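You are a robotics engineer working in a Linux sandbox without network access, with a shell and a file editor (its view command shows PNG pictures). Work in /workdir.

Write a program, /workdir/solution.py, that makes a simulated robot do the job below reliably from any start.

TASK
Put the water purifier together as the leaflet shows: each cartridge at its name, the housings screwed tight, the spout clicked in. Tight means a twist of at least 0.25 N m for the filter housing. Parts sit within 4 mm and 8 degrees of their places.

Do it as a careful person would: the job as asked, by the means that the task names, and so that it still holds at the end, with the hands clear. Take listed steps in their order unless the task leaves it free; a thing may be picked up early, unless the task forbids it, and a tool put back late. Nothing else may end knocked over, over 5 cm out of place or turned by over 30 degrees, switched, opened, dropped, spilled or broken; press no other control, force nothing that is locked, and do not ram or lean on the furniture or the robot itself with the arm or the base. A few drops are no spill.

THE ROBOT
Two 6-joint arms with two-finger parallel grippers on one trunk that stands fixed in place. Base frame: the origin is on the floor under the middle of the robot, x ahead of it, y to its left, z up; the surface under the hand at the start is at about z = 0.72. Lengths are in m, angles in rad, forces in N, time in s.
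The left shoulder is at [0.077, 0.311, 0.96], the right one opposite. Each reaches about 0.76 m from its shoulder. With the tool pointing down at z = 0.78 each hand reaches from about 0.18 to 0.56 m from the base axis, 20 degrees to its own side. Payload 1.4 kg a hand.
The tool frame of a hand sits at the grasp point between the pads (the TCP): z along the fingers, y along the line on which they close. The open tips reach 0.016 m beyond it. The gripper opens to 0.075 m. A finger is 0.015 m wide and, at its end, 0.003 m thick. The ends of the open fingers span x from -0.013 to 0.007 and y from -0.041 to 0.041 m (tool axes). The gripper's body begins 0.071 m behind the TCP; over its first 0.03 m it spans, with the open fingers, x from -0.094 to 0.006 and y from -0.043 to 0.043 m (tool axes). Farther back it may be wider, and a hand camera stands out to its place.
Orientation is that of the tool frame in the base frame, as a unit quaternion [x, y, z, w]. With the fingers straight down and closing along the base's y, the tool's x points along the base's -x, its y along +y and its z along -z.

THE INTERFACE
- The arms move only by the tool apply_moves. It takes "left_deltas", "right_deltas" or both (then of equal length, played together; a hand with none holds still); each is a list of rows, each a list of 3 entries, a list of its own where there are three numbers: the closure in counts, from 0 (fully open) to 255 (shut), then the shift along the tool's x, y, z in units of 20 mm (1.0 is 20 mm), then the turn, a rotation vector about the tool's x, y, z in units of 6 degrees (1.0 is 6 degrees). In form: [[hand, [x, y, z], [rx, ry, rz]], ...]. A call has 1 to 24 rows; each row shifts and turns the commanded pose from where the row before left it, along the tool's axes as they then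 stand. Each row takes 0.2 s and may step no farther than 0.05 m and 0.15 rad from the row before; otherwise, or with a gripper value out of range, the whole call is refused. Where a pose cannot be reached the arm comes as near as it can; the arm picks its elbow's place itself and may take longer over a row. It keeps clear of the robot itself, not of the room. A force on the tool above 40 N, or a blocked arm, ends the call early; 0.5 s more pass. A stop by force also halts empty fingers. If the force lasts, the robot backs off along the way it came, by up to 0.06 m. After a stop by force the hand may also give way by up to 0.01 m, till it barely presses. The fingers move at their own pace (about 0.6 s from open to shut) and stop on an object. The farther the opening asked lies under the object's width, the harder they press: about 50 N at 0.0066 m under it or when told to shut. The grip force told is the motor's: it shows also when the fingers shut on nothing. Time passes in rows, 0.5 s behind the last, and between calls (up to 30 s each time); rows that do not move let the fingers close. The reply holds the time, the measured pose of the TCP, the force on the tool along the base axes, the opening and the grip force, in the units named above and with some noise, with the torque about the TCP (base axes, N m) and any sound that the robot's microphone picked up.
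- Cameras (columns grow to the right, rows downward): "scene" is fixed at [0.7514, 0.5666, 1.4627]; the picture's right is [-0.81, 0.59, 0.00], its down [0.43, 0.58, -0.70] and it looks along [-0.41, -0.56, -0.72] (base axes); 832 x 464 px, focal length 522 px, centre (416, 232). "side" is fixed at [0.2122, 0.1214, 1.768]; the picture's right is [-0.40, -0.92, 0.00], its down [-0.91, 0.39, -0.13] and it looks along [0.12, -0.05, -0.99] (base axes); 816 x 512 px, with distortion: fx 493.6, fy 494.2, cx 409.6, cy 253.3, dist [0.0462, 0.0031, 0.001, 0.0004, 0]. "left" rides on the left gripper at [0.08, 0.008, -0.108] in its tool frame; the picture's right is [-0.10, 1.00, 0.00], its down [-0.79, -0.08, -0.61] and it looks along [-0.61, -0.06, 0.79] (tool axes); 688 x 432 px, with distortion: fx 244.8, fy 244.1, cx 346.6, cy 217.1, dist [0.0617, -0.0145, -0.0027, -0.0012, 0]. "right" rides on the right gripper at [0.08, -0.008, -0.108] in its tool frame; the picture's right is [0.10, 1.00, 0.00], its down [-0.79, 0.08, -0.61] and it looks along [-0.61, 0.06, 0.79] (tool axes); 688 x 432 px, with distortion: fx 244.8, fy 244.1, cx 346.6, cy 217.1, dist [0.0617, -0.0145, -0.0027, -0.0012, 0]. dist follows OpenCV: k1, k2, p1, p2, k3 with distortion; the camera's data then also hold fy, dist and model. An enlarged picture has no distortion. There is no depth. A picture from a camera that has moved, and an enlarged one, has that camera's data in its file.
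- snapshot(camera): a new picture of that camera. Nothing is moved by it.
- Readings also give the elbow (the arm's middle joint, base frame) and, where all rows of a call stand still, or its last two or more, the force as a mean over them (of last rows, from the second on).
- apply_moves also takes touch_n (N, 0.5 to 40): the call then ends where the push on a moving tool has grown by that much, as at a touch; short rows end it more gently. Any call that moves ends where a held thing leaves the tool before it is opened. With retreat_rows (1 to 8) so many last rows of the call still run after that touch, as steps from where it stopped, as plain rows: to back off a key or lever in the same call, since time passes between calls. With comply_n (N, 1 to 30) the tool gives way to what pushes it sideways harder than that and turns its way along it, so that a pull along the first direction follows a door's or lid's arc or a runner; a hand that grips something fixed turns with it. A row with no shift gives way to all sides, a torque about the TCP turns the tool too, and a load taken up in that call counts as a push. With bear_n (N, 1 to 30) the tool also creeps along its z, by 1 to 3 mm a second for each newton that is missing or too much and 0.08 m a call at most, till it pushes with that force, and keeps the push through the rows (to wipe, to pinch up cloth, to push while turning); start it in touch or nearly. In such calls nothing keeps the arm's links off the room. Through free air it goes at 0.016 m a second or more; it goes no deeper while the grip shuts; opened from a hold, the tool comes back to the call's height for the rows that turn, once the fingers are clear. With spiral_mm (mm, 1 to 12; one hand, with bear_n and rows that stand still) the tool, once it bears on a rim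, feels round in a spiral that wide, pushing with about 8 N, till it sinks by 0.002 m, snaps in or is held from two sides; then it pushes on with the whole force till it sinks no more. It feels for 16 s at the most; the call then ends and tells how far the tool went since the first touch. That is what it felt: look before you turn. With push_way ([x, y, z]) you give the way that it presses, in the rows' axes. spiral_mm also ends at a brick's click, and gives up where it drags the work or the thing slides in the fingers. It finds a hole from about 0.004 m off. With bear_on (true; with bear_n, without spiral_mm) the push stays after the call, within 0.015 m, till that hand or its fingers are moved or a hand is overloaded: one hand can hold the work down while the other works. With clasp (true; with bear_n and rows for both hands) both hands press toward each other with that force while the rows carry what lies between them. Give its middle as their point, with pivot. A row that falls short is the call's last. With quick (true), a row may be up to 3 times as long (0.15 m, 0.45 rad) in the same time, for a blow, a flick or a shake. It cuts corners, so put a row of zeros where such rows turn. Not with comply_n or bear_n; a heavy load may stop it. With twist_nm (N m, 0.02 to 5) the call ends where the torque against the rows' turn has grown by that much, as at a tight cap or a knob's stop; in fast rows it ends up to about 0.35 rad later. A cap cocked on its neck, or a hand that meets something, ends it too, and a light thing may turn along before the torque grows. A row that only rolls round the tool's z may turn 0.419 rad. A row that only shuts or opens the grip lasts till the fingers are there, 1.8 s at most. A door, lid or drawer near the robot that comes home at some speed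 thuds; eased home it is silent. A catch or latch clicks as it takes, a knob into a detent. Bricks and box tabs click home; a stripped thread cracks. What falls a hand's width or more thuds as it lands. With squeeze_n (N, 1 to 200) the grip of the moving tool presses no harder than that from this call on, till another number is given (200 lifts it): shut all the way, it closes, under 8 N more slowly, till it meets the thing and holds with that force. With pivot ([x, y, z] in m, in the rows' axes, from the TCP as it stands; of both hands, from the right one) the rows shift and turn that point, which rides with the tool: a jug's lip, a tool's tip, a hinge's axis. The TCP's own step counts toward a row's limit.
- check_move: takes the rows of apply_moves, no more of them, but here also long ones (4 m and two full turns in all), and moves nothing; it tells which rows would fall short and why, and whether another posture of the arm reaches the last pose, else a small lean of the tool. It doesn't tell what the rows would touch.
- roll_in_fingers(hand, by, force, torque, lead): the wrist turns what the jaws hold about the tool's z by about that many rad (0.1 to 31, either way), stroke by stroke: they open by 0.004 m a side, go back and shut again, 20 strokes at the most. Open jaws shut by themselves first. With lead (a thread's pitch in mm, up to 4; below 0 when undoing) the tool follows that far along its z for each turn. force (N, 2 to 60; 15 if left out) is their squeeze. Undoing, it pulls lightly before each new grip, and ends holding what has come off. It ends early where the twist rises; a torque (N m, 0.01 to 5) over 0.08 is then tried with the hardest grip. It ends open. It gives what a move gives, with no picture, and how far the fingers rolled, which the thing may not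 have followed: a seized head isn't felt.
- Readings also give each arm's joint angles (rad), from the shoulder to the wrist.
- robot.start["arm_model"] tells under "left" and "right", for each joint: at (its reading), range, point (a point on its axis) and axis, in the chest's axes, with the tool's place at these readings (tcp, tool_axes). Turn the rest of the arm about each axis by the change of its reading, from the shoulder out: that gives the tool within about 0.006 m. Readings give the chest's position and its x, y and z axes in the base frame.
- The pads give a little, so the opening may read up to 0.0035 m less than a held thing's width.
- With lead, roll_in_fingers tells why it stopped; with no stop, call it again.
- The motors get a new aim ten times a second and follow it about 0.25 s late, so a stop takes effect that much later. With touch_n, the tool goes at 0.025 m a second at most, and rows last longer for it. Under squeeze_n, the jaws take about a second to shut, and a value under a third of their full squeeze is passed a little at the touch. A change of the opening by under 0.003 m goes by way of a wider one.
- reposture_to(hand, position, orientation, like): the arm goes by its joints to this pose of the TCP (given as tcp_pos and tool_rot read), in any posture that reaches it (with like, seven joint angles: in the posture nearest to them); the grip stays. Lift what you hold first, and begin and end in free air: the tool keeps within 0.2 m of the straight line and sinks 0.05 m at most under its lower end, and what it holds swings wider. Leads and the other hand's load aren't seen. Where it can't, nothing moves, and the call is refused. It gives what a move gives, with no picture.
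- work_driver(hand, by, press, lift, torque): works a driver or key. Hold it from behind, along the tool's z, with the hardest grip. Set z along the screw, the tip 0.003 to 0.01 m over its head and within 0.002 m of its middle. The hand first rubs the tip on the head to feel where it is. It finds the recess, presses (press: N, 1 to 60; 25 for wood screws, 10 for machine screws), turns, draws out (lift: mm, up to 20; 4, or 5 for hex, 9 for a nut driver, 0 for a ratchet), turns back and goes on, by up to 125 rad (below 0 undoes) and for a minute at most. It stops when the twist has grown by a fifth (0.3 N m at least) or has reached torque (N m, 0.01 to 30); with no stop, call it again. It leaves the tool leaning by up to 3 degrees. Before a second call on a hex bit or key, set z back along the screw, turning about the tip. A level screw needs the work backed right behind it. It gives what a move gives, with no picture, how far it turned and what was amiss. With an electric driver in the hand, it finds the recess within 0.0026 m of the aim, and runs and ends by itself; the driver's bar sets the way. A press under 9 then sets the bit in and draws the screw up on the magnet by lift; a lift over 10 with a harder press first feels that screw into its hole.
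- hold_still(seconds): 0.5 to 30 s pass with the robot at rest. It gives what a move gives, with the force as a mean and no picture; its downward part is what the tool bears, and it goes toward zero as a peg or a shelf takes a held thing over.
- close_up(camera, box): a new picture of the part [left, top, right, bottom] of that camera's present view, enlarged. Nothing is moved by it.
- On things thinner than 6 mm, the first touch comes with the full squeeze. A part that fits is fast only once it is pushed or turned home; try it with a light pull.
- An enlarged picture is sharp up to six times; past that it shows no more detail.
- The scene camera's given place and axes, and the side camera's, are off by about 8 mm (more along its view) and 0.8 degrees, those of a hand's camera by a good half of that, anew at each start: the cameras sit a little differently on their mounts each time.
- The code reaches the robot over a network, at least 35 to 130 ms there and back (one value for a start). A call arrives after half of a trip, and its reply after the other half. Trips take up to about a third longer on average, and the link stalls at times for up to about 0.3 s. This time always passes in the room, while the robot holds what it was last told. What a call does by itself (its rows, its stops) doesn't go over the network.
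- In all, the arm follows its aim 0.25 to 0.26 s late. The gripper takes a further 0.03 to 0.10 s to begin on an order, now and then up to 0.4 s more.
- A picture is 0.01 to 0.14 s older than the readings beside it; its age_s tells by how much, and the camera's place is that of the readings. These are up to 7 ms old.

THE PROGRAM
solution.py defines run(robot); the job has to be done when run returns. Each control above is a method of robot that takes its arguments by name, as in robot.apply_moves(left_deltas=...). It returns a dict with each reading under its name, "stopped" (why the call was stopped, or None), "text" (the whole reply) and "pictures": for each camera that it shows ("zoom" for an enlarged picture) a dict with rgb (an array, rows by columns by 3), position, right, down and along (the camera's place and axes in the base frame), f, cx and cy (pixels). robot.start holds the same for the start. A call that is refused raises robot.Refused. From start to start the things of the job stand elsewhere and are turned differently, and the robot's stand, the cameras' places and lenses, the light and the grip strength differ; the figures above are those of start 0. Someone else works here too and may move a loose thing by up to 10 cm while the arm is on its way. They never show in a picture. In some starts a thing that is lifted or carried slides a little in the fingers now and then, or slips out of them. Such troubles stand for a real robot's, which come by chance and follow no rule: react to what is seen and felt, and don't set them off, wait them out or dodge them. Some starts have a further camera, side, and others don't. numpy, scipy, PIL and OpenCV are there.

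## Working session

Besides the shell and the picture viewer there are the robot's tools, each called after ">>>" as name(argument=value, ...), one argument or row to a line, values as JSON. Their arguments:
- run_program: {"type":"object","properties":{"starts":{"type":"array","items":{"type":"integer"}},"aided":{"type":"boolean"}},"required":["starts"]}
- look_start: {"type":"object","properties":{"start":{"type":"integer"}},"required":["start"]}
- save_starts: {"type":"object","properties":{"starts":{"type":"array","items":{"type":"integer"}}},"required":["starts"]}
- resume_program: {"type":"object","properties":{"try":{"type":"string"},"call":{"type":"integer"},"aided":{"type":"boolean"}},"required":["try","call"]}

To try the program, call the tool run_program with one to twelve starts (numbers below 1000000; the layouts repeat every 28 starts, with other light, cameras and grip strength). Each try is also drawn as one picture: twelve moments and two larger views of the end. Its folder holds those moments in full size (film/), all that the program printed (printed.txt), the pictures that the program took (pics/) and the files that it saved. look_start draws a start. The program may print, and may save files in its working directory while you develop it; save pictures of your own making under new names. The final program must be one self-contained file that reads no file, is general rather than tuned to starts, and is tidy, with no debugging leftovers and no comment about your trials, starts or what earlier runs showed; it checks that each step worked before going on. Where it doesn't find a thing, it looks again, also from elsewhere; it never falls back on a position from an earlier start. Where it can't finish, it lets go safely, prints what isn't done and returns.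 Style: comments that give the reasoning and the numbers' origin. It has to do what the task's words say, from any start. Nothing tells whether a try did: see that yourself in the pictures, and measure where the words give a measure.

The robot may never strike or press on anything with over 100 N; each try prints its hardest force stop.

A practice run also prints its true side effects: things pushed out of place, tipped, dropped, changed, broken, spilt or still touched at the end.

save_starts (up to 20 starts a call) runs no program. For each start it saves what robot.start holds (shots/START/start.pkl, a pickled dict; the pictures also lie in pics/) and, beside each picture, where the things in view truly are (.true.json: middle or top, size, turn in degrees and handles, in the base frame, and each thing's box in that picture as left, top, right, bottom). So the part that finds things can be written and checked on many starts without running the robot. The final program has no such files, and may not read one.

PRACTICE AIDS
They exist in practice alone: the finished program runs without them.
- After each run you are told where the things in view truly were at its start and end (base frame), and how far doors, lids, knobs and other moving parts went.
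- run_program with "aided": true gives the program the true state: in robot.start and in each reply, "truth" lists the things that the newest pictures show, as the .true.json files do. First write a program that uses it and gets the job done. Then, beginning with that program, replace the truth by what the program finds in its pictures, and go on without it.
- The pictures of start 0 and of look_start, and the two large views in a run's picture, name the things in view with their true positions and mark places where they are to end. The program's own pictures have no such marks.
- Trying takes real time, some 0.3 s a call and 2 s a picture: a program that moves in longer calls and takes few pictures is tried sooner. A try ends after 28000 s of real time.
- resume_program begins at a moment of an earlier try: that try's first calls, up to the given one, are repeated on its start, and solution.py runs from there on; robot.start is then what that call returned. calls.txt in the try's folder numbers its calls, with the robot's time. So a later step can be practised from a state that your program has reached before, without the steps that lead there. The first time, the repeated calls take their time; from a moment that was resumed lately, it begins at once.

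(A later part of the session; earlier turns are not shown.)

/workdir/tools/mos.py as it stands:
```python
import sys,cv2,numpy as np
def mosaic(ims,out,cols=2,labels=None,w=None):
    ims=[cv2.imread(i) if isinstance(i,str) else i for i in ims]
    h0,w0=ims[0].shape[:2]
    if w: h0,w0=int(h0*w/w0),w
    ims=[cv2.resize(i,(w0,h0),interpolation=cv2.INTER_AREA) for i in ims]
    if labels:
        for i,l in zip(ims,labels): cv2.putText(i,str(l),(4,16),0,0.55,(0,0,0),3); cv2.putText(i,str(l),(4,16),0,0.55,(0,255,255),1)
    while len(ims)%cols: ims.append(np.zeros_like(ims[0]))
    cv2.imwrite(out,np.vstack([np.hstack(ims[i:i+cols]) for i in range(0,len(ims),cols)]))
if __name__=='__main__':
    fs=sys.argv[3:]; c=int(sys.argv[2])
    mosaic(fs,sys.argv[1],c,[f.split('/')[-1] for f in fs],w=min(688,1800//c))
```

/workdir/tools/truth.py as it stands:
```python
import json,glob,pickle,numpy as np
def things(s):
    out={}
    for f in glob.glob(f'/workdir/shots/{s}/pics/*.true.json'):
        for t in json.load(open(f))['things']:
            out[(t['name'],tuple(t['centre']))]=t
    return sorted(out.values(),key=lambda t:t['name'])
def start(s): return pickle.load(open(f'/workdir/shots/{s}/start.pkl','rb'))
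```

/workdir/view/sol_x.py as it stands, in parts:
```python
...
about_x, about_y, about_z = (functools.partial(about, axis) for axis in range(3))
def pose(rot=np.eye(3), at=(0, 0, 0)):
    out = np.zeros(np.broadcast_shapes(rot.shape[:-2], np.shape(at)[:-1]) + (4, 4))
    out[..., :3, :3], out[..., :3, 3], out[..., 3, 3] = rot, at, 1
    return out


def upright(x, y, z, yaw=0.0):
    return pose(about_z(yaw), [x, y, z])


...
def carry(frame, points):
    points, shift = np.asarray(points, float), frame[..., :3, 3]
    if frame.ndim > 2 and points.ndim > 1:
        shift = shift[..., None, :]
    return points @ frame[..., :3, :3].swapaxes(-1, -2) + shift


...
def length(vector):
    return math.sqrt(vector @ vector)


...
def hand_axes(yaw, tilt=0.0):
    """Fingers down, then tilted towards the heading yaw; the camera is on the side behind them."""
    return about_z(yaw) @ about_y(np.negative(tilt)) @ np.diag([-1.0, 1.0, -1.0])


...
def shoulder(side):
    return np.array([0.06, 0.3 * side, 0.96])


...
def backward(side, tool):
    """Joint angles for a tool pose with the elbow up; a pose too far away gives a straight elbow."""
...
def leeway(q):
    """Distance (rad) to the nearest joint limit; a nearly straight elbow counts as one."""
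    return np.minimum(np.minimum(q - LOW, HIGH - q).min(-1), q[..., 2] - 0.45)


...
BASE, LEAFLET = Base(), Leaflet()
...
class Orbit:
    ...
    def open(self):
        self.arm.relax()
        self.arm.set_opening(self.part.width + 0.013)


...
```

```bash
cd /workdir; export OMP_NUM_THREADS=1; python3 - <<'E'
exec(open('/workdir/tools/off.py').read())
print(BASE.socket,BASE.necks)
seen={}
for s in sorted(map(int,os.listdir('shots'))):
    T=things(s); b=[t for t in T if t['name']=='purifier base']; p=[t for t in T if 'spout' in t['name']]
    if b and p: seen[s%28]=(b[0],p[0])
for l,(b,p) in sorted(seen.items()):
    so=carry(upright(*b['centre'][:2],0,np.radians(b['yaw'])),[*BASE.socket,0])[:2]; sp=(np.array(p['centre'])+about_z(np.radians(p['yaw']))@Y*.0235)[:2]
    print(l,b['yaw'],so.round(2),'sock R %.2f L %.2f'%(length(so-shoulder(-1)[:2]),length(so-shoulder(1)[:2])),'spout',sp.round(2),p['yaw'],'R %.2f L %.2f'%(length(sp-shoulder(-1)[:2]),length(sp-shoulder(1)[:2])))
for h,Ls in ((0.152,(10,25,34,45,60)),(0.1,(35,45)),(0.065,(50,60,70))):
  for L in Ls:
    d=np.arange(.3,.8,.005); rot=hand_axes(0.8,np.radians(L))
    q=np.array([backward(-1,pose(rot,shoulder(-1)*[1,1,0]+np.outer(d,[np.cos(.8),np.sin(.8),0])+Z*(z+h))) for z in (.752,.792)])
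    ok=(leeway(q)>0.07).all(0); print(h,L,'max',d[ok].max().round(3),'easy',d[ok&(q[...,2]>0.8).all(0)].max().round(3))
E
```

```text
(0.1219, 0.032) [(-0.098, 0.008), (-0.014, 0.008), (0.07, 0.008)]
0 26.0 [0.45 0.02] sock R 0.51 L 0.48 spout [ 0.34 -0.34] -94.0 R 0.28 L 0.70
1 1.0 [ 0.43 -0.09] sock R 0.43 L 0.54 spout [ 0.38 -0.49] -82.0 R 0.37 L 0.85
2 171.0 [ 0.27 -0.01] sock R 0.36 L 0.37 spout [ 0.41 -0.47] -106.0 R 0.39 L 0.84
3 171.0 [ 0.34 -0.01] sock R 0.40 L 0.42 spout [ 0.38 -0.36] -103.0 R 0.33 L 0.73
4 -91.0 [ 0.48 -0.25] sock R 0.42 L 0.69 spout [ 0.31 -0.54] -78.0 R 0.35 L 0.88
5 143.0 [0.3  0.09] sock R 0.46 L 0.32 spout [ 0.39 -0.36] -106.0 R 0.33 L 0.73
6 -90.0 [ 0.5  -0.05] sock R 0.50 L 0.56 spout [ 0.4  -0.33] -88.0 R 0.35 L 0.72
7 -94.0 [ 0.43 -0.18] sock R 0.39 L 0.61 spout [ 0.32 -0.45] -84.0 R 0.30 L 0.79
8 -84.0 [ 0.45 -0.03] sock R 0.48 L 0.51 spout [ 0.37 -0.32] -95.0 R 0.31 L 0.70
9 172.0 [ 0.36 -0.09] sock R 0.37 L 0.49 spout [ 0.45 -0.46] -71.0 R 0.42 L 0.86
10 -34.0 [0.5  0.04] sock R 0.56 L 0.51 spout [ 0.3  -0.31] -102.0 R 0.24 L 0.65
11 -103.0 [ 0.42 -0.27] sock R 0.36 L 0.67 spout [ 0.3 -0.5] -92.0 R 0.31 L 0.83
12 -98.0 [ 0.53 -0.25] sock R 0.48 L 0.72 spout [ 0.34 -0.44] -114.0 R 0.31 L 0.79
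13 93.0 [0.36 0.1 ] sock R 0.50 L 0.36 spout [ 0.29 -0.45] -74.0 R 0.27 L 0.78
14 92.0 [0.42 0.06] sock R 0.51 L 0.43 spout [ 0.49 -0.5 ] -74.0 R 0.47 L 0.91
15 105.0 [0.48 0.04] sock R 0.54 L 0.50 spout [ 0.39 -0.4 ] -86.0 R 0.35 L 0.78
16 -20.0 [ 0.55 -0.03] sock R 0.56 L 0.59 spout [ 0.33 -0.48] -87.0 R 0.32 L 0.82
17 -88.0 [ 0.52 -0.2 ] sock R 0.47 L 0.68 spout [ 0.4  -0.49] -82.0 R 0.39 L 0.86
18 13.0 [ 0.43 -0.06] sock R 0.44 L 0.52 spout [ 0.26 -0.44] -98.0 R 0.24 L 0.76
19 -128.0 [ 0.49 -0.03] sock R 0.51 L 0.54 spout [ 0.42 -0.32] -93.0 R 0.36 L 0.72
20 94.0 [0.53 0.2 ] sock R 0.68 L 0.48 spout [ 0.48 -0.32] -88.0 R 0.42 L 0.75
21 -124.0 [ 0.26 -0.07] sock R 0.31 L 0.42 spout [ 0.28 -0.39] -84.0 R 0.23 L 0.72
22 -90.0 [ 0.43 -0.25] sock R 0.37 L 0.66 spout [ 0.34 -0.56] -73.0 R 0.38 L 0.90
23 -95.0 [ 0.48 -0.2 ] sock R 0.43 L 0.65 spout [ 0.33 -0.39] -101.0 R 0.28 L 0.74
24 -88.0 [ 0.54 -0.18] sock R 0.49 L 0.68 spout [ 0.43 -0.47] -99.0 R 0.41 L 0.85
25 -71.0 [ 0.63 -0.17] sock R 0.59 L 0.74 spout [ 0.38 -0.43] -107.0 R 0.35 L 0.80
0.152 10 max 0.47 easy 0.455
0.152 25 max 0.54 easy 0.525
0.152 34 max 0.58 easy 0.565
0.152 45 max 0.635 easy 0.615
0.152 60 max 0.695 easy 0.68
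0.1 35 max 0.605 easy 0.59
0.1 45 max 0.65 easy 0.635
0.065 50 max 0.675 easy 0.66
0.065 60 max 0.71 easy 0.695
0.065 70 max 0.74 easy 0.725
```

```bash
cd /workdir; wc -l src/*.py; cat src/87_carry.py
```

```text
   122 src/00_head.py
   297 src/10_arm.py
   390 src/20_shapes.py
   201 src/30_view.py
   166 src/40_map.py
   180 src/50_find.py
   100 src/60_room.py
   113 src/70_parts.py
   190 src/80_eyes.py
   117 src/82_hands.py
   225 src/84_survey.py
   160 src/86_plan.py
   227 src/87_carry.py
   265 src/88_fit.py
   134 src/89_turn.py
    89 src/90_job.py
  2976 total


# ---------------------------------------------------------------- carrying

def about_place(at, radius, *heights):
    """Points around the axis of a pose."""
    return carry(at, np.vstack([circle(radius, height, 1)[0] for height in heights]))


class Porter(Planner):
    """Picks parts up, brings them to their places and sets them down."""

    def go_to_work(self, arm, tool, opening=None):
        self.tried = [(arm, self.chart.joints(arm.side, tool))]
        self.make_room(arm)
        self.travel(arm, tool, opening)
        arm.resync()

    def come_near(self, arm, part, tool, spare=0.016):
        """Bring the open hand to its stand-off from a tool pose at the part; returns the shift."""
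        at = self.where(part)
        way = self.approaches(arm, part, at, tool[None])[1][0]
        if self.strain(arm, part, at, tool[None], (0, way / 2), spare + 0.004)[0] == np.inf:
            spare = 0.009
        self.go_to_work(arm, shifted(tool, way), part.width + spare)
        return way

    def close_in(self, arm, tool, way):
        self.glide(arm, shifted(tool, unit(way) * 0.012))
        self.glide(arm, tool, 0.004)
        # Few tries: the hand may be touching something, and the fingers make up for what is left.
        self.settle(arm, tool, np.zeros(3), unit(way), 0.001, 5)

    def grips(self, arm, part):
        """The pads give, so the opening reads up to 0.0035 m less than the width."""
        return abs(arm.opening - part.width + 0.001) < 0.0035

    def close_on(self, arm, part, squeeze):
        """Returns whether the fingers have the part; if not, they open again."""
        arm.set_opening(0, squeeze)
        note("gripped", part.name, arm.opening, arm.reading("finger_force"))
        if self.grips(arm, part):
            return True
        # Too wide, they have met a flange or a board under the place; too narrow, they were above it.
        part.trim = np.clip(part.trim + math.copysign(0.0015, arm.opening - part.width), -0.003, 0.003)
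        arm.set_opening(min(max(arm.opening, part.width) + 0.012, FULL_OPENING))
        return False

    def inspect(self, arm, part):
        """Look at a loose part from close by. Returns whether it lies as was thought."""
        before = part.mark.pose
        rivals, axis = part.rivals(before), 1 if part is self.spout else 2
        view = self.picture(arm, np.vstack([corners(part.shape, at, 0.03) for at in [before] + rivals[::4]]))
        rivals = [at for at in rivals if at[:3, axis] @ before[:3, axis] < 0.95]
        if rivals:
            share, mark, _ = self.examine([view], part, rivals)
            if share > max(part.shape.plain - 0.1, self.examine([view], part, [before])[0] + 0.08):
                part.mark = mark
        seen = self.observe(view, part)
        view.forget()
        if not seen:
            part.mark = None
            raise Trouble(f"the {part.name} is not where it was")
        self.chart.solve()
        return length(self.offset(part, before)) < 0.012 and length((part.mark.pose - before)[:3, axis]) < 0.2

    def offset(self, part, place):
        return (self.where(part) - place)[:3, 3]

    def lift(self, arm, part, least=0.0):
        """Take the held part straight up, off whatever it stands in or over."""
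        at = self.where(part)
        # Under a load the arm ends up to 0.01 m low, and the part may have slid.
        tops = [where[2, 3] + other.shape.height + 0.025 for other, where in self.known(part, self.base)
                if length(self.offset(part, where)[:2]) < 0.015]
        rise = max(least, max(tops + [TABLE + BASE.peg_top + 0.01]) - at[2, 3] if at[2, 2] > 0.9 else 0)
        if rise > 0:
            self.glide(arm, shifted(self.tool(arm), Z * rise))

    def draw_spout(self, arm, part):
        """Lift the spout out of its block, which stands near a corner of a light board.

        Tilted away from the board's middle, the spout jams in its hole and lifts the board, so it is
        first leant the other way. If the block has come along all the same, the strip of wood in
        front of the spout's foot looks as it did before the lift.
        """
        def strip(view, at, margin):
            facing = about_z(heading(-self.offset(part, self.tool(arm) @ self.chart.on_hand(view))))
            x, y = np.meshgrid(np.arange(12 - margin, 36 + margin), np.arange(-30 - margin, 31 + margin))
            points = np.stack([x, y, 0 * x], -1) @ facing.T / 1000 + at[:3, 3] + Z * STORED_SPOUT.deep
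            return view.probe(view.pixels(carry(inverse(self.chart.camera(view)), points)), 1.5)

        leant = upright(*part.origin[:3, 3], heading(part.origin[:3, 0])) @ pose(about_x(-0.01) @ about_y(-0.007))
        self.glide(arm, self.over(part, leant), 0.002)
        for _ in range(3):
            at = self.where(part)
            wood = strip(self.picture(arm, about_place(at, 0.05, 0, 0.02)), at, 0)
            self.lift(arm, part, LIFT)
            view = self.picture(arm, about_place(self.where(part), 0.06, -LIFT, 0.02))
            stayed, came = (cv2.matchTemplate(strip(view, place, 4), wood, cv2.TM_CCOEFF_NORMED).max()
                            for place in (at, self.where(part)))
            note("BLOCK stayed", stayed, "came", came, np.array(arm.reading("wrist_force")))
            if came < max(stayed, 0.7):
                return
            with contextlib.suppress(Stopped):
                self.glide(arm, self.over(part, leant), 0.004)
            arm.relax()
        self.let_go(arm, part, self.where(part))
        raise Trouble("the spout sticks in its block")

    def pick(self, plan):
        """Grasp a part as planned, unless it lies otherwise or the fingers miss it. Returns whether it is held."""
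        arm, part = plan.arm, plan.part
        part.hold = plan.hold
        way = self.come_near(arm, part, self.where(part) @ plan.take)
        as_thought = self.inspect(arm, part) if part.mark else not self.base_moved(arm)
        if not as_thought:
            return False
        at = self.where(part)
        self.close_in(arm, shifted(at @ plan.take, Z * part.trim), way)
        if not self.close_on(arm, part, part.grip.squeeze):
            self.shunned += self.tried
            part.mark = part.mark and resting(part.shape, at, 0.005)
            self.back_off(arm, part)
            return False
        in_hand = inverse(self.tool(arm)) @ at @ plan.turned
        # The pads have pushed the part to the middle, and turned all but the thin ring square to them.
        pinch = Z * carry(part.grip.holds[plan.hold], part.grip.pad)[2]
        square = np.eye(3) if part.shape is RING else swing(in_hand[:3, 2], unit(in_hand[:3, 2] * [1, 0, 1]))
        part.in_hand = pose(square @ in_hand[:3, :3], carry(in_hand, pinch) * [1, 0, 1]) @ pose(at=-pinch)
        part.holder, part.origin, part.grasp, part.mark = arm, at, part.in_hand, None
        if part is self.spout:
            part.shape = SPOUT_FOOT
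        elif stands(at) and part.shape is not RING:
            self.vacated.append((*at[:2, 3], part.shape.radius + 0.012))
        return True

    def unhand(self, part):
        part.holder = None
        if part is self.spout:
            part.shape = STORED_SPOUT if part.seat is None else SPOUT

    def let_go(self, arm, part, at):
        """Open the hand and take it away from a part that rests at this pose."""
        arm.set_opening(part.width + 0.011)
        self.unhand(part)
        part.mark = resting(part.shape, at, 0.003)
        self.back_off(arm, part)

    def back_off(self, arm, part):
        tool = self.tool(arm)
        self.glide(arm, shifted(tool, self.approaches(arm, part, self.where(part), tool[None])[1][0]), 0.01)

    def set_down(self, arm, part, place, put):
        sunk = max((place - put @ part.in_hand)[2, 3], 0)
        self.go_to_work(arm, shifted(put, Z * (LIFT + sunk)))
        self.find_held(arm, part)
        self.glide(arm, self.over(part, place, 0.016), 0.008)
        # A board may lie under it: the soft joints make up for its 0.008 m.
        self.glide(arm, self.over(part, place, -0.003), 0.003)
        note("set down", part.name, (self.where(part) - place)[:3, 3] * 1e3, np.array(arm.reading("wrist_force")))
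        arm.relax()
        self.let_go(arm, part, self.where(part))

    def base_moved(self, arm):
        """Check on the base: from where the hand is, and if it does not show there, from above."""
        before, views = self.base.mark.pose, []
        seen = self.look(arm, None, [self.base])
        while not seen and len(views) < 3:
            views.append(self.peer(about_place(before, 0.2, 0), views))
            seen = self.find_base(views)
        for view in views:
            view.forget()
        if not seen:
            raise Trouble("the base is not where it was")
        step = difference(self.base.mark.pose, before)
        return length(step[3:]) > 0.015 or length(step[:3]) > 0.1

    def find_held(self, arm, part):
        """Look for the held part where it was taken, and else all round the fingers."""
        top = min(part.shape.height, 0.1)
        return any(self.look(arm, about_place(self.where(part), part.shape.radius + margin, -margin, top + margin), [part], True)
                   for margin in (0.012, 0.04))

    def check_held(self, arm, part):
        """A part that has slid by 15 mm or pivoted by 17 degrees has to be taken afresh."""
        if self.find_held(arm, part):
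            moved = part.grip.holds[part.hold] @ part.in_hand
            if part is self.spout or moved[2, 2] > 0.955 and abs(moved[2, 3]) < 0.015:
                return
        raise Trouble(f"the {part.name} has slipped in the fingers")

    def porch(self, arm, part, hover):
        """A tool pose beside this one over the base, from which a housing that has slid down in the
        fingers is seen before it can sweep the plug off."""
        turns = np.add.outer([0, 0.5, -0.5], [math.pi / 2, -math.pi / 2]).ravel()
        shifts = about_z(turns) @ self.base.mark.pose[:3, 0] * 0.075
        at, tools, balls = hover @ part.in_hand, np.array([hover] * len(turns)), part.carried_balls()
        gap = gaps(carry(shifted(tools, shifts), balls[:, :3]), balls[:, 3], self.obstacles(arm, parked=True)).min(1)
        costs = (self.strain(arm, part, at, tools, (shifts, shifts / 2)) + 2 * abs(np.cos(turns))
                 + 8 * np.linalg.norm(self.offset(part, at) - shifts, axis=1) + np.where(gap > -0.025, -40 * gap, np.inf))
        note("PORCH", costs)
        return shifted(hover, shifts[costs.argmin()]) if costs.min() < np.inf else hover

    def fetch(self, parts, seat, rise):
        """Get one of these like parts into a hand, by rise over a seat on the base (a housing: beside
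        that place; the spout: perhaps turned). Returns the arm and the part."""
        for _ in range(10):
            held = [part for part in parts if part.holder]
            plan = self.plan(held or parts, self.base.mark.pose @ seat, rise)
            arm, part, hover = plan.arm, plan.part, shifted(plan.put, Z * rise)
            picked = not held and self.pick(plan)
            if picked and part is self.spout and part.seat is None:
                self.draw_spout(arm, part)
            elif picked:
                self.lift(arm, part, LIFT)
            if part.holder and not plan.to_goal and part is not self.spout:
                self.set_down(arm, part, plan.place, plan.put)
            elif part.holder:
                stop = self.porch(arm, part, hover) if part.shape is HOUSING else hover
                self.go_to_work(arm, stop)
                if not self.base_moved(arm):
                    if length((self.tool(arm) - stop)[:3, 3]) > 0.025:
                        self.go_to_work(arm, stop)
                    self.check_held(arm, part)
                    return arm, part
        raise Trouble(f"the {parts[0].name} does not get to its place")
```

```bash
cd /workdir; cat src/88_fit.py src/86_plan.py
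```

```text
# ---------------------------------------------------------------- fitting the parts

def at_height(seat, height):
    return pose(seat[:3, :3], [*seat[:2, 3], height])


class Fitter(Porter):
    """Puts parts on and into the base. Seats and entries are poses on the thing that takes the part."""

    def align(self, arm, part, anchor, entry, height, tolerance, top):
        """Hold the part this high over an entry of the anchor; returns how high it is. Each picture
        shows both, up to top over the part's foot, so the arm's own errors drop out.

        The thin spout is aimed along the arc on which the shoulder alone lowers it, since no other
        joint has to break loose on that way.
        """
        for _ in range(8):
            place, way = self.where(anchor) @ entry, arm.fall(part.in_hand[:3, 3]) if part is self.spout else -Z
            way = way / -way[2]
            if length(self.offset(part, place)[:2]) > 0.006:
                # Coming down on a slant, it could catch on the outside of the rim.
                self.settle(arm, self.over(part, place, height + 0.015), part.in_hand[:3, 3], Z, 0.003, 2)
            self.settle(arm, self.over(part, shifted(place, -way * height)), part.in_hand[:3, 3], unit(way), 0.7 * tolerance)
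            seen = self.look(arm, about_place(place, 0.034, -0.005, height + top), [part, anchor])
            if anchor not in seen and not self.look(arm, None, [anchor]):
                raise Trouble(f"the {anchor.name} is not where it was")
            off = self.offset(part, self.where(anchor) @ entry)
            miss = length(off + way * off[2])
            note("ALIGN", part.name, (off + way * off[2])[:2] * 1e3, off[2] * 1e3, np.degrees(self.where(part)[:2, 2]), len(seen))
            if miss < tolerance and abs(off[2] - height) < 0.0022:
                break
        if miss > 2 * tolerance + 0.0005:
            raise Trouble(f"the {part.name} does not come to rest over its place")
        return off[2]

    def push(self, arm, part, place, depth, **options):
        """Aim the held part this far below a pose; returns how deep it got. The joints are soft
        (0.35 N a mm), so a part that meets a rim is pressed with a few newtons only."""
        self.glide(arm, self.over(part, place, -depth), 0.003, **options)
        note("PUSH", part.name, depth, self.offset(part, place) * 1e3, np.array(arm.reading("wrist_force")))
        return -self.offset(part, place)[2]

    def insert(self, arm, part, anchor, entry, depth, tolerance, top):
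        """Push the held part home, depth below the entry.

        Aimed 12 mm in, a part that stands on the rim reads as under 7 mm in and one that has entered
        as over 9. On the rim it creeps towards the shoulder, so most tries aim a little farther out.
        """
        beyond = np.zeros(3)
        for out in (0.0002, 0.0012, 0, 0.002, -0.001, 0.001, 0, -0.002):
            aside = beyond + out * unit((self.where(part)[:3, 3] - shoulder(arm.side)) * [1, 1, 0])
            aim = shifted(entry, aside @ self.where(anchor)[:3, :3])
            height = self.align(arm, part, anchor, aim, 0.003, tolerance, top)
            if part is self.spout:
                arm.dip((height + 0.004) / -arm.fall(part.in_hand[:3, 3])[2])
            rim = at_height(self.where(part), (self.where(anchor) @ aim)[2, 3])
            if self.push(arm, part, rim, 0.012) > 0.0075:
                for force in (None, -4 * Z):
                    if self.push(arm, part, at_height(self.where(part), rim[2, 3]), depth + 0.001, force=force) > depth - 0.0025:
                        return
            else:
                beyond = self.depth_error(arm, part, anchor, entry, top)
            self.push(arm, part, at_height(self.where(part), rim[2, 3]), -0.005)
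        raise Trouble(f"the {part.name} does not go in")

    def depth_error(self, arm, part, anchor, entry, top):
        """The camera is least sure of how far away a part is. If one that stands on the rim seems
        to be under it (by more than the chamfer's 1.5 mm), it is seen that much too far away."""
        arm.relax()
        self.look(arm, about_place(self.where(anchor) @ entry, 0.034, -0.005, top), [part, anchor])
        under = -self.offset(part, self.where(anchor) @ entry)[2] - 0.0015
        sight = self.offset(part, self.tool(arm) @ self.chart.on_hand(self.lenses[arm]))
        note("UNDER", under * 1e3, self.offset(part, self.where(anchor) @ entry) * 1e3)
        return unit(sight) * np.clip(under, -0.003, 0.006)

    def find_at(self, part, seat, arm=None):
        """Look for a part at a seat: with this arm where it is, then from above until the part is
        seen to sit there. Its mark tells what was found."""
        # Meanwhile it counts as seated, for it may hide the base and be in an arm's way.
        views, before, part.seat, part.mark = [], part.seat, seat, None
        try:
            while len(views) < 3 and not (part.mark and self.sits(part, seat)):
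                points = corners(part.shape, self.base.mark.pose @ seat, 0.015)
                views.append(self.picture(arm, points) if arm and not views else self.peer(points, views))
                self.spot(views[-1], part, part.shape.plain - 0.06 - 0.04 * len(views))
        finally:
            part.seat = before

    def spot(self, view, part, least):
        """Bring the base and a part at its seat up to date, if this share of its outline shows."""
        if self.observe(view, self.base):
            self.chart.solve()
        if part.mark:
            self.observe(view, part)
        else:
            place = self.where(part)
            share, mark, fits = self.examine([view], part, part.rivals(place) if part.shape is RING else [place])
            if share > least:
                part.mark = mark
                self.chart.add(view, mark, fits[0][1])
        self.chart.solve()
        view.forget()

    def release(self, arm, part, seat):
        self.let_go(arm, part, self.base.mark.pose @ seat)
        self.find_at(part, seat, arm)

    def sits(self, part, seat):
        """The task allows 4 mm and 8 degrees. A plug has up to 2.8 mm of play, with its cartridge's.
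        A housing that has stayed on the neck's rim is 3.5 mm or more off at half its height."""
        off = inverse(self.base.mark.pose @ seat) @ part.mark.pose
        note("SITS", part.name, off[:3, 3] * 1e3, np.degrees(off[:2, 2]), math.degrees(heading(off[:3, 0])))
        aside = length(carry(off, HOUSING.middle * (part.shape is HOUSING))[:2])
        wide, high = {PLUG: (0.0035, 0.0025), HOUSING: (0.0024, 0.0035)}.get(part.shape, (0.0025, 0.0025))
        return aside < wide and abs(off[2, 3]) < high and off[2, 2] > 0.9976

    def fitted_at(self, parts, seat):
        return next((part for part in parts if part.seat is not None and length((part.seat - seat)[:2, 3]) < 0.02), None)

    def amiss_at(self, parts, seat):
        """Those of these parts that are in a hand, or at the seat without being fitted."""
        return [part for part in parts if part.holder or part.mark and length(self.offset(part, self.base.mark.pose @ seat)[:2]) < 0.04]

    def put_ring(self, rings, seat):
        """The ring has 0.6 mm of play and wedges when pushed, so it is let fall from just over the rim."""
        rim = at_height(seat, BASE.neck_top)
        arm, part = self.fetch(rings, shifted(rim, Z * 0.002), 0.025)
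        self.align(arm, part, self.base, rim, 0.003, 0.0003, 0.012)
        self.release(arm, part, seat)

    def put_cartridge(self, cartridges, seat):
        arm, part = self.fetch(cartridges, seat, 0.04)
        self.insert(arm, part, self.base, at_height(seat, BASE.peg_top), BASE.peg_top - CARTRIDGE_SEAT, 0.0006, 0.04)
        arm.relax()
        self.release(arm, part, seat)

    def put_plug(self, plugs, seat):
        """The plug is aimed at the cartridge's own top, which has 1.4 mm of play on the base."""
        arm, part = self.fetch(plugs, seat, 0.03)
        host = self.fitted_at(self.cartridges, seat)
        host.mark = resting(host.shape, self.where(host), 0.002, 0.0003)
        try:
            top = host.shape.height
            self.insert(arm, part, host, pose(at=Z * top), CARTRIDGE_SEAT + top - PLUG_SEAT, 0.0004, 0.03)
            host.seat = inverse(self.base.mark.pose) @ host.mark.pose
        finally:
            host.mark = None
        arm.relax()
        self.release(arm, part, seat)

    def check_plug(self, seat):
        """A plug lies loose in its cartridge, and cannot be seen once the housing is on."""
        plug = self.fitted_at(self.plugs, seat)
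        self.find_at(plug, plug.seat)
        seen, plug.mark = plug.mark, None
        if not seen:
            plug.seat = None
            raise Trouble("an end plug has come off its cartridge")

    def lower_housing(self, housings, seat):
        """Bring a housing down over its plug, where there is 5 mm of play. Returns the arm and the part."""
        self.link.heard = ""
        self.check_plug(seat)
        rim, above = at_height(seat, BASE.neck_top), PLUG_SEAT + PLUG.height + 0.016
        arm, part = self.fetch(housings, at_height(seat, 0.04), above - 0.04)
        self.settle(arm, self.over(part, self.base.mark.pose @ rim, above - BASE.neck_top), part.in_hand[:3, 3], Z, 0.002)
        self.check_held(arm, part)
        if "thud" in self.link.heard:
            raise Trouble("something has fallen, perhaps the plug")
        self.settle(arm, self.over(part, self.base.mark.pose @ rim, above - BASE.neck_top), part.in_hand[:3, 3], Z, 0.001)
        for height in (0.07, 0.012):
            if self.push(arm, part, self.base.mark.pose @ rim, -height) < -height - 0.008:
                raise Trouble("the housing does not go over its cartridge")
        return arm, part

    def retake_housing(self, part, seat):
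        """Ease a housing that has stayed on its neck's rim off it. Returns the arm and the part."""
        for _ in range(3):
            plan = self.plan([part], self.where(part), 0.02)
            if self.pick(plan._replace(take=inverse(plan.place) @ plan.put) if plan.to_goal else plan):
                if not plan.to_goal or length(self.offset(part, self.base.mark.pose @ seat)) > 0.012:
                    break
                # It may have caught in the thread, so it is turned back as it rises.
                self.glide(plan.arm, shifted(about_axis(self.where(part)[:3, 3], self.tool(plan.arm), 0.15), Z * 0.006), 0.004)
                self.check_held(plan.arm, part)
                return plan.arm, part
        raise Trouble("the housing is not on its neck")

    def put_housing(self, housings, seat):
        """A push would drift onto the neck's rim, so the housing is let fall the last 5 mm."""
        amiss = self.amiss_at(housings, seat)
        arm, part = self.retake_housing(amiss[0], seat) if amiss else self.lower_housing(housings, seat)
        self.align(arm, part, self.base, at_height(seat, BASE.neck_top), 0.003, 0.0008, 0.14)
        self.release(arm, part, seat)

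    def put_spout(self, seat):
        """The catch also keeps it from turning. Where no hand can take it from its block to stand
        square, it first goes in turned, and is then drawn out and put in again with a new hold."""
        if self.where(self.spout) is None:
            raise Trouble("the spout is not to be seen")
        arm, part = self.fetch([self.spout], seat, 0.04)
        self.link.heard, part.seat = "", seat @ pose(about_z(self.yaw_on_base(part)))
        self.insert(arm, part, self.base, at_height(seat, BASE.socket_top), BASE.socket_top - SPOUT_SEAT, 0.0006, 0.1)
        self.click_in(arm)
        part.seat = seat @ pose(about_z(self.yaw_on_base(part)))
        try:
            self.let_go(arm, part, self.base.mark.pose @ part.seat)
            part.seat = seat @ pose(about_z(self.see_heading(part)))
        finally:
            part.mark = None

    def see_heading(self, part):
        """Views from above tell which way the fitted spout points, but one alone may be 4 degrees off."""
        views, yaws = [], []
        while len(yaws) < 3 and len(views) < 5:
            part.mark = None
            views.append(self.peer(corners(SPOUT, self.where(part), 0.015), views))
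            self.spot(views[-1], part, SPOUT.plain - 0.12)
            if part.mark:
                yaws.append(self.yaw_on_base(part))
        note("SPOUT YAW", np.degrees(yaws), math.degrees(np.median(yaws or [0])))
        return np.median(yaws or [self.yaw_on_base(part)])

    def spout_is_in(self):
        """Its heading is seen to about 2 degrees, which leaves 5.5 of the 8 that are allowed."""
        spout = self.spout
        return spout.seat is not None and not spout.holder and self.clicked() and abs(self.yaw_on_base(spout)) < math.radians(5.5)

    def clicked(self):
        """The spout's catch snaps as it takes and pops as it lets go."""
        return self.link.heard.rfind("snap") > self.link.heard.rfind("pop")

    def click_in(self, arm):
        """Press harder and harder until the catch snaps; past 12 N the spout pivots in the fingers."""
        for force in (4, 8, 12):
            if not self.clicked():
                self.glide(arm, shifted(self.tool(arm), -0.002 * Z), 0.003, force=-force * Z)
                note("CLICK", force, self.clicked(), np.array(arm.reading("wrist_force")))
        arm.relax()
        if not self.clicked():
            raise Trouble("the spout does not click in")

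    def yaw_on_base(self, part):
        return heading((inverse(self.base.mark.pose) @ self.where(part))[:3, 0])

    def install(self, parts, seat, put):
        """Have one of these like parts put at the seat, and see it there."""
        lost = [part for part in self.missing() if part in parts]
        if lost:
            # It may have slipped into its place, where a survey does not look.
            self.find_at(lost[0], seat)
        for attempt in range(5):
            loose = [part for part in parts if part.mark or part.holder]
            # A part that is in the hand, or amiss at the seat, has to be dealt with first.
            first = self.amiss_at(parts, seat)[:1]
            if first and first[0].mark and self.sits(first[0], seat):
                first[0].seat, first[0].mark = seat, None
                return
            if not first and (attempt or not loose):
                raise Trouble(f"the {parts[0].name} is not to be seen")
            if attempt < 4:
                put(first or loose, seat)
        raise Trouble(f"the {parts[0].name} does not sit right")


# ---------------------------------------------------------------- planning

# One carry: the part is taken with the tool at take (in the part's frame), counts from then on as
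# turned, is held by its grip's hold of that number, and goes to the pose place with the tool at put.
Carry = collections.namedtuple("Carry", "cost part arm take turned hold place put to_goal")
END_OVER_END = pose(about_x(math.pi), Z * 0.1)
LIFT, SET_DOWN_COST = 0.04, 1.2


class Planner(Survey):
    """Chooses arm and hold, and a place to set a part down where one hold cannot do it all."""

    # How far (m) the fingers may brush what is next to a part.
    brush = 0.0

    def around(self, arm, part, at):
        """The obstacles of a hand that holds the part at this pose. What the part stands in or on
        is no wider than the part, so it is not in the fingers' way."""
        return [(frame, sizes) for frame, sizes in self.obstacles(arm, part, parked=True)
                if sizes[0] or length((frame - at)[:2, 3]) > 0.008]

    def strain(self, arm, part, at, tools, shifts=(0,), spare=0.008):
        """For a stack of tool poses at a part, the cost of going through these shifts of them with
        the fingers this much wider than the part."""
        width = part.grip.widths[0] if stands(at) else part.grip.widths.max()
        on_tool, blocks = hand_balls(width + spare), self.around(arm, part, at)
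        costs = np.zeros(len(tools))
        for by in shifts:
            alive = np.flatnonzero(np.isfinite(costs))
            if len(alive):
                q = self.chart.joints(arm.side, shifted(tools, by)[alive])
                # Postures near one in which an attempt has failed cost more, so that the next one differs.
                shun = sum(np.exp(-((q - old) ** 2).sum(1) / 0.15) for other, old in self.shunned if other is arm)
                costs[alive] = np.maximum(costs[alive], shun + ease(q, self.clearance(arm, q, on_tool, blocks) + self.brush))
        # Beyond the sides of the work place lie other people's things, so the wrist had better stay high there.
        _, y, z = carry(tools, [-0.044, 0, -0.13]).T
        return costs + 2 * ((abs(y) > 0.52) & (z < TABLE + 0.14))

    def blindness(self, part, at, tools):
        """The cost of having a fitted part or the trunk between the camera and the foot of this one."""
        blocks = [one for other, where in self.known(part) if other.seat is not None and length((where - at)[:2, 3]) > 0.02
                  for one in other.shape.blocks(where)]
        foot, cameras = at[:3, 3] + Z * 0.015, carry(tools, [0.08, 0, -0.108])
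        lines = foot + np.linspace(0.1, 0.8, 8)[:, None] * (cameras - foot)[..., None, :]
        return 1.5 * np.clip(1 - gaps(lines, np.zeros(8), blocks + TRUNK[:1]).min(-1) / 0.01, 0, 2)

    def approaches(self, arm, part, at, tools):
        """The open hand comes and goes along its fingers or upright: the cost and the shift of the better way."""
        ways = np.array([-tools[:, :3, 2], np.tile(Z, (len(tools), 1))]) * part.grip.stand_off
        costs = np.array([self.strain(arm, part, at, tools, (way, way / 2)) for way in ways])
        return costs.min(0), ways[(costs[1] < costs[0] - 0.1).astype(int), np.arange(len(tools))]

    def table(self, part, at, spins, shifts, spare=0.008):
        """For each arm, hold and spin of the part about its axis: the cost of holding it there and
        after these shifts, and the cost of getting there. Also the tool poses."""
        tools = at @ spins @ part.grip.holds[:, None]
        holding, coming = np.full((2, 2, *tools.shape[:2]), np.inf)
        for k, arm in enumerate(self.arms):
            alive = (leeway(backward(arm.side, tools)) > 0) & (tools[..., 2, 2] < 0.1) & (abs(tools[..., 2, 1]) < 0.7)
            holding[k, alive] = self.strain(arm, part, at, tools[alive], shifts, spare)
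            alive = np.isfinite(holding[k])
            coming[k, alive] = self.approaches(arm, part, at, tools[alive])[0]
        return holding, coming, tools

    def options(self, part, at, rise=LIFT, fitting=False):
        """For each arm and hold, the cost and the tool pose of the best way to have the part at this
        pose and to take it straight up by rise."""
        *costs, tools = self.table(part, at, SPINS[:1] if part is self.spout else SPINS, (0, Z * rise, Z * rise / 2))
        # Fingers that close on a slant roll a lying part away.
        costs = np.maximum(*costs) + 3 * tools[..., 2, 1] ** 2
        if fitting:
            costs += part.grip.fitting_costs[:, None] + self.blindness(part, at, tools)
        return costs.min(2) + part.grip.costs, tools[np.arange(len(tools)), costs.argmin(2)]

    def spots(self, room, count):
        """Places on the table that are flat and free within this radius, spread over the work space."""
        grid = Grid(0.004)
        free = self.bare.copy()
        for x, y, radius in self.vacated:
            free = np.maximum(free, radius - np.hypot(grid.x - x, grid.y - y))
        flat = (free > room) & (grid.x > 0.22) & (grid.x < 0.6) & (abs(grid.y) < 0.45)
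        if not flat.any():
            return []
        points = np.column_stack([grid.x[flat], grid.y[flat], np.full(flat.sum(), TABLE + 0.01)])
        blocks = self.fixtures + TRUNK + [one for part, at in self.known() if not part.holder
                                          for one in part.shape.blocks(at)]
        gap = gaps(points, np.zeros(len(points)), blocks, 0.1) - room
        merit = np.minimum(free[flat] - room, 0.02) + 0.3 * gap - 0.06 * np.hypot(points[:, 0] - 0.33, points[:, 1])
        merit[gap < 0.005] = -np.inf
        chosen = []
        while len(chosen) < count and merit.max() > -np.inf:
            chosen.append(points[merit.argmax()] * [1, 1, 0])
            merit[np.hypot(*(points - chosen[-1])[:, :2].T) < 0.06] = -np.inf
        return chosen

    def rests(self, part, lying):
        """Poses in which the part could be set down, each with its options."""
        if lying and len(part.tilts) == 1:
            return []
        if part is self.spout:
            # It stands nowhere but in its socket, where it can wait turned.
            poses = self.base.mark.pose @ upright(*BASE.socket, SPOUT_SEAT) @ SPINS[1:]
            return [(at, *self.options(part, at, fitting=True)) for at in poses]
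        if lying:
            poses = [shifted(part.shape.stance(math.radians(tilt), yaw, TABLE), spot)
                     for spot in self.spots(max(0.6 * part.shape.reach, 0.025), 4)
                     for tilt in part.tilts if tilt % 180 for yaw in np.arange(8) * math.pi / 4]
        else:
            poses = [upright(x, y, TABLE) for x, y, _ in self.spots(part.shape.radius + 0.008, 12)]
        return [(at, *self.options(part, at)) for at in poses]

    def starts(self, part):
        """The ways to take a part: its frame's turn, and for each arm and hold the cost and the tool's pose."""
        if part.holder:
            costs = np.full((2, len(part.grip.holds)), np.inf)
            costs[self.arms.index(part.holder), part.hold] = 0
            return [(np.eye(4), costs, np.array([part.grip.holds] * 2))]
        at, found = self.where(part), []
        for turned in (np.eye(4), END_OVER_END)[:1 + (part in self.cartridges)]:
            costs, tools = self.options(part, at @ turned)
            found.append((turned, costs, inverse(at) @ tools))
        return found

    def easiest(self, parts, goal, rise):
        kind = parts[0]
        starts = [(part, *start) for part in parts for start in self.starts(part) if np.isfinite(start[1]).any()]
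        # An end is a pose, for each arm and hold the cost from there on and the tool's pose, and whether it is the goal.
        final = [] if goal is None else [(goal, *self.options(kind, goal, rise, fitting=True), True)]
        best, rests, ends = None, [], final
        for lying, good in ((None, 2.4), (False, 7), (True, 0)):
            if lying is not None:
                rests += self.rests(kind, lying) if starts else []
                for _ in range(3):
                    onward = np.min([costs for _, costs, _, _ in ends], 0) if final else None
                    ends = final + [(at, costs + SET_DOWN_COST + ((costs + onward).min() if final else 0), tools, False)
                                    for at, costs, tools in rests]
            for (part, turned, taking, takes), (place, putting, puts, to_goal) in itertools.product(starts, ends):
                total = taking + putting
                arm, hold = np.unravel_index(total.argmin(), total.shape)
                if total[arm, hold] < (best.cost if best else np.inf):
                    best = Carry(total[arm, hold], part, self.arms[arm], takes[arm, hold], turned, hold,
                                 place, puts[arm, hold], to_goal)
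            if best and best.cost < good:
                break
        return best

    def plan(self, parts, goal=None, rise=LIFT):
        """The first carry of the easiest way to get one of these like parts to a pose, or else to any
        place of rest."""
        for self.brush in (0, 0.004, 0.008):
            best = self.easiest(parts, goal, rise)
            if best:
                note("PLAN", best.part.name, best.cost, best.arm.name, math.degrees(best.part.grip.leans[best.hold]),
                     best.to_goal, best.place[:3, 3], round(math.degrees(heading((inverse(self.base.mark.pose) @ best.place)[:3, 0]))), best.place[2, 2], self.brush)
                return best
        raise Trouble(f"no hand can take the {parts[0].name} to its place")
```

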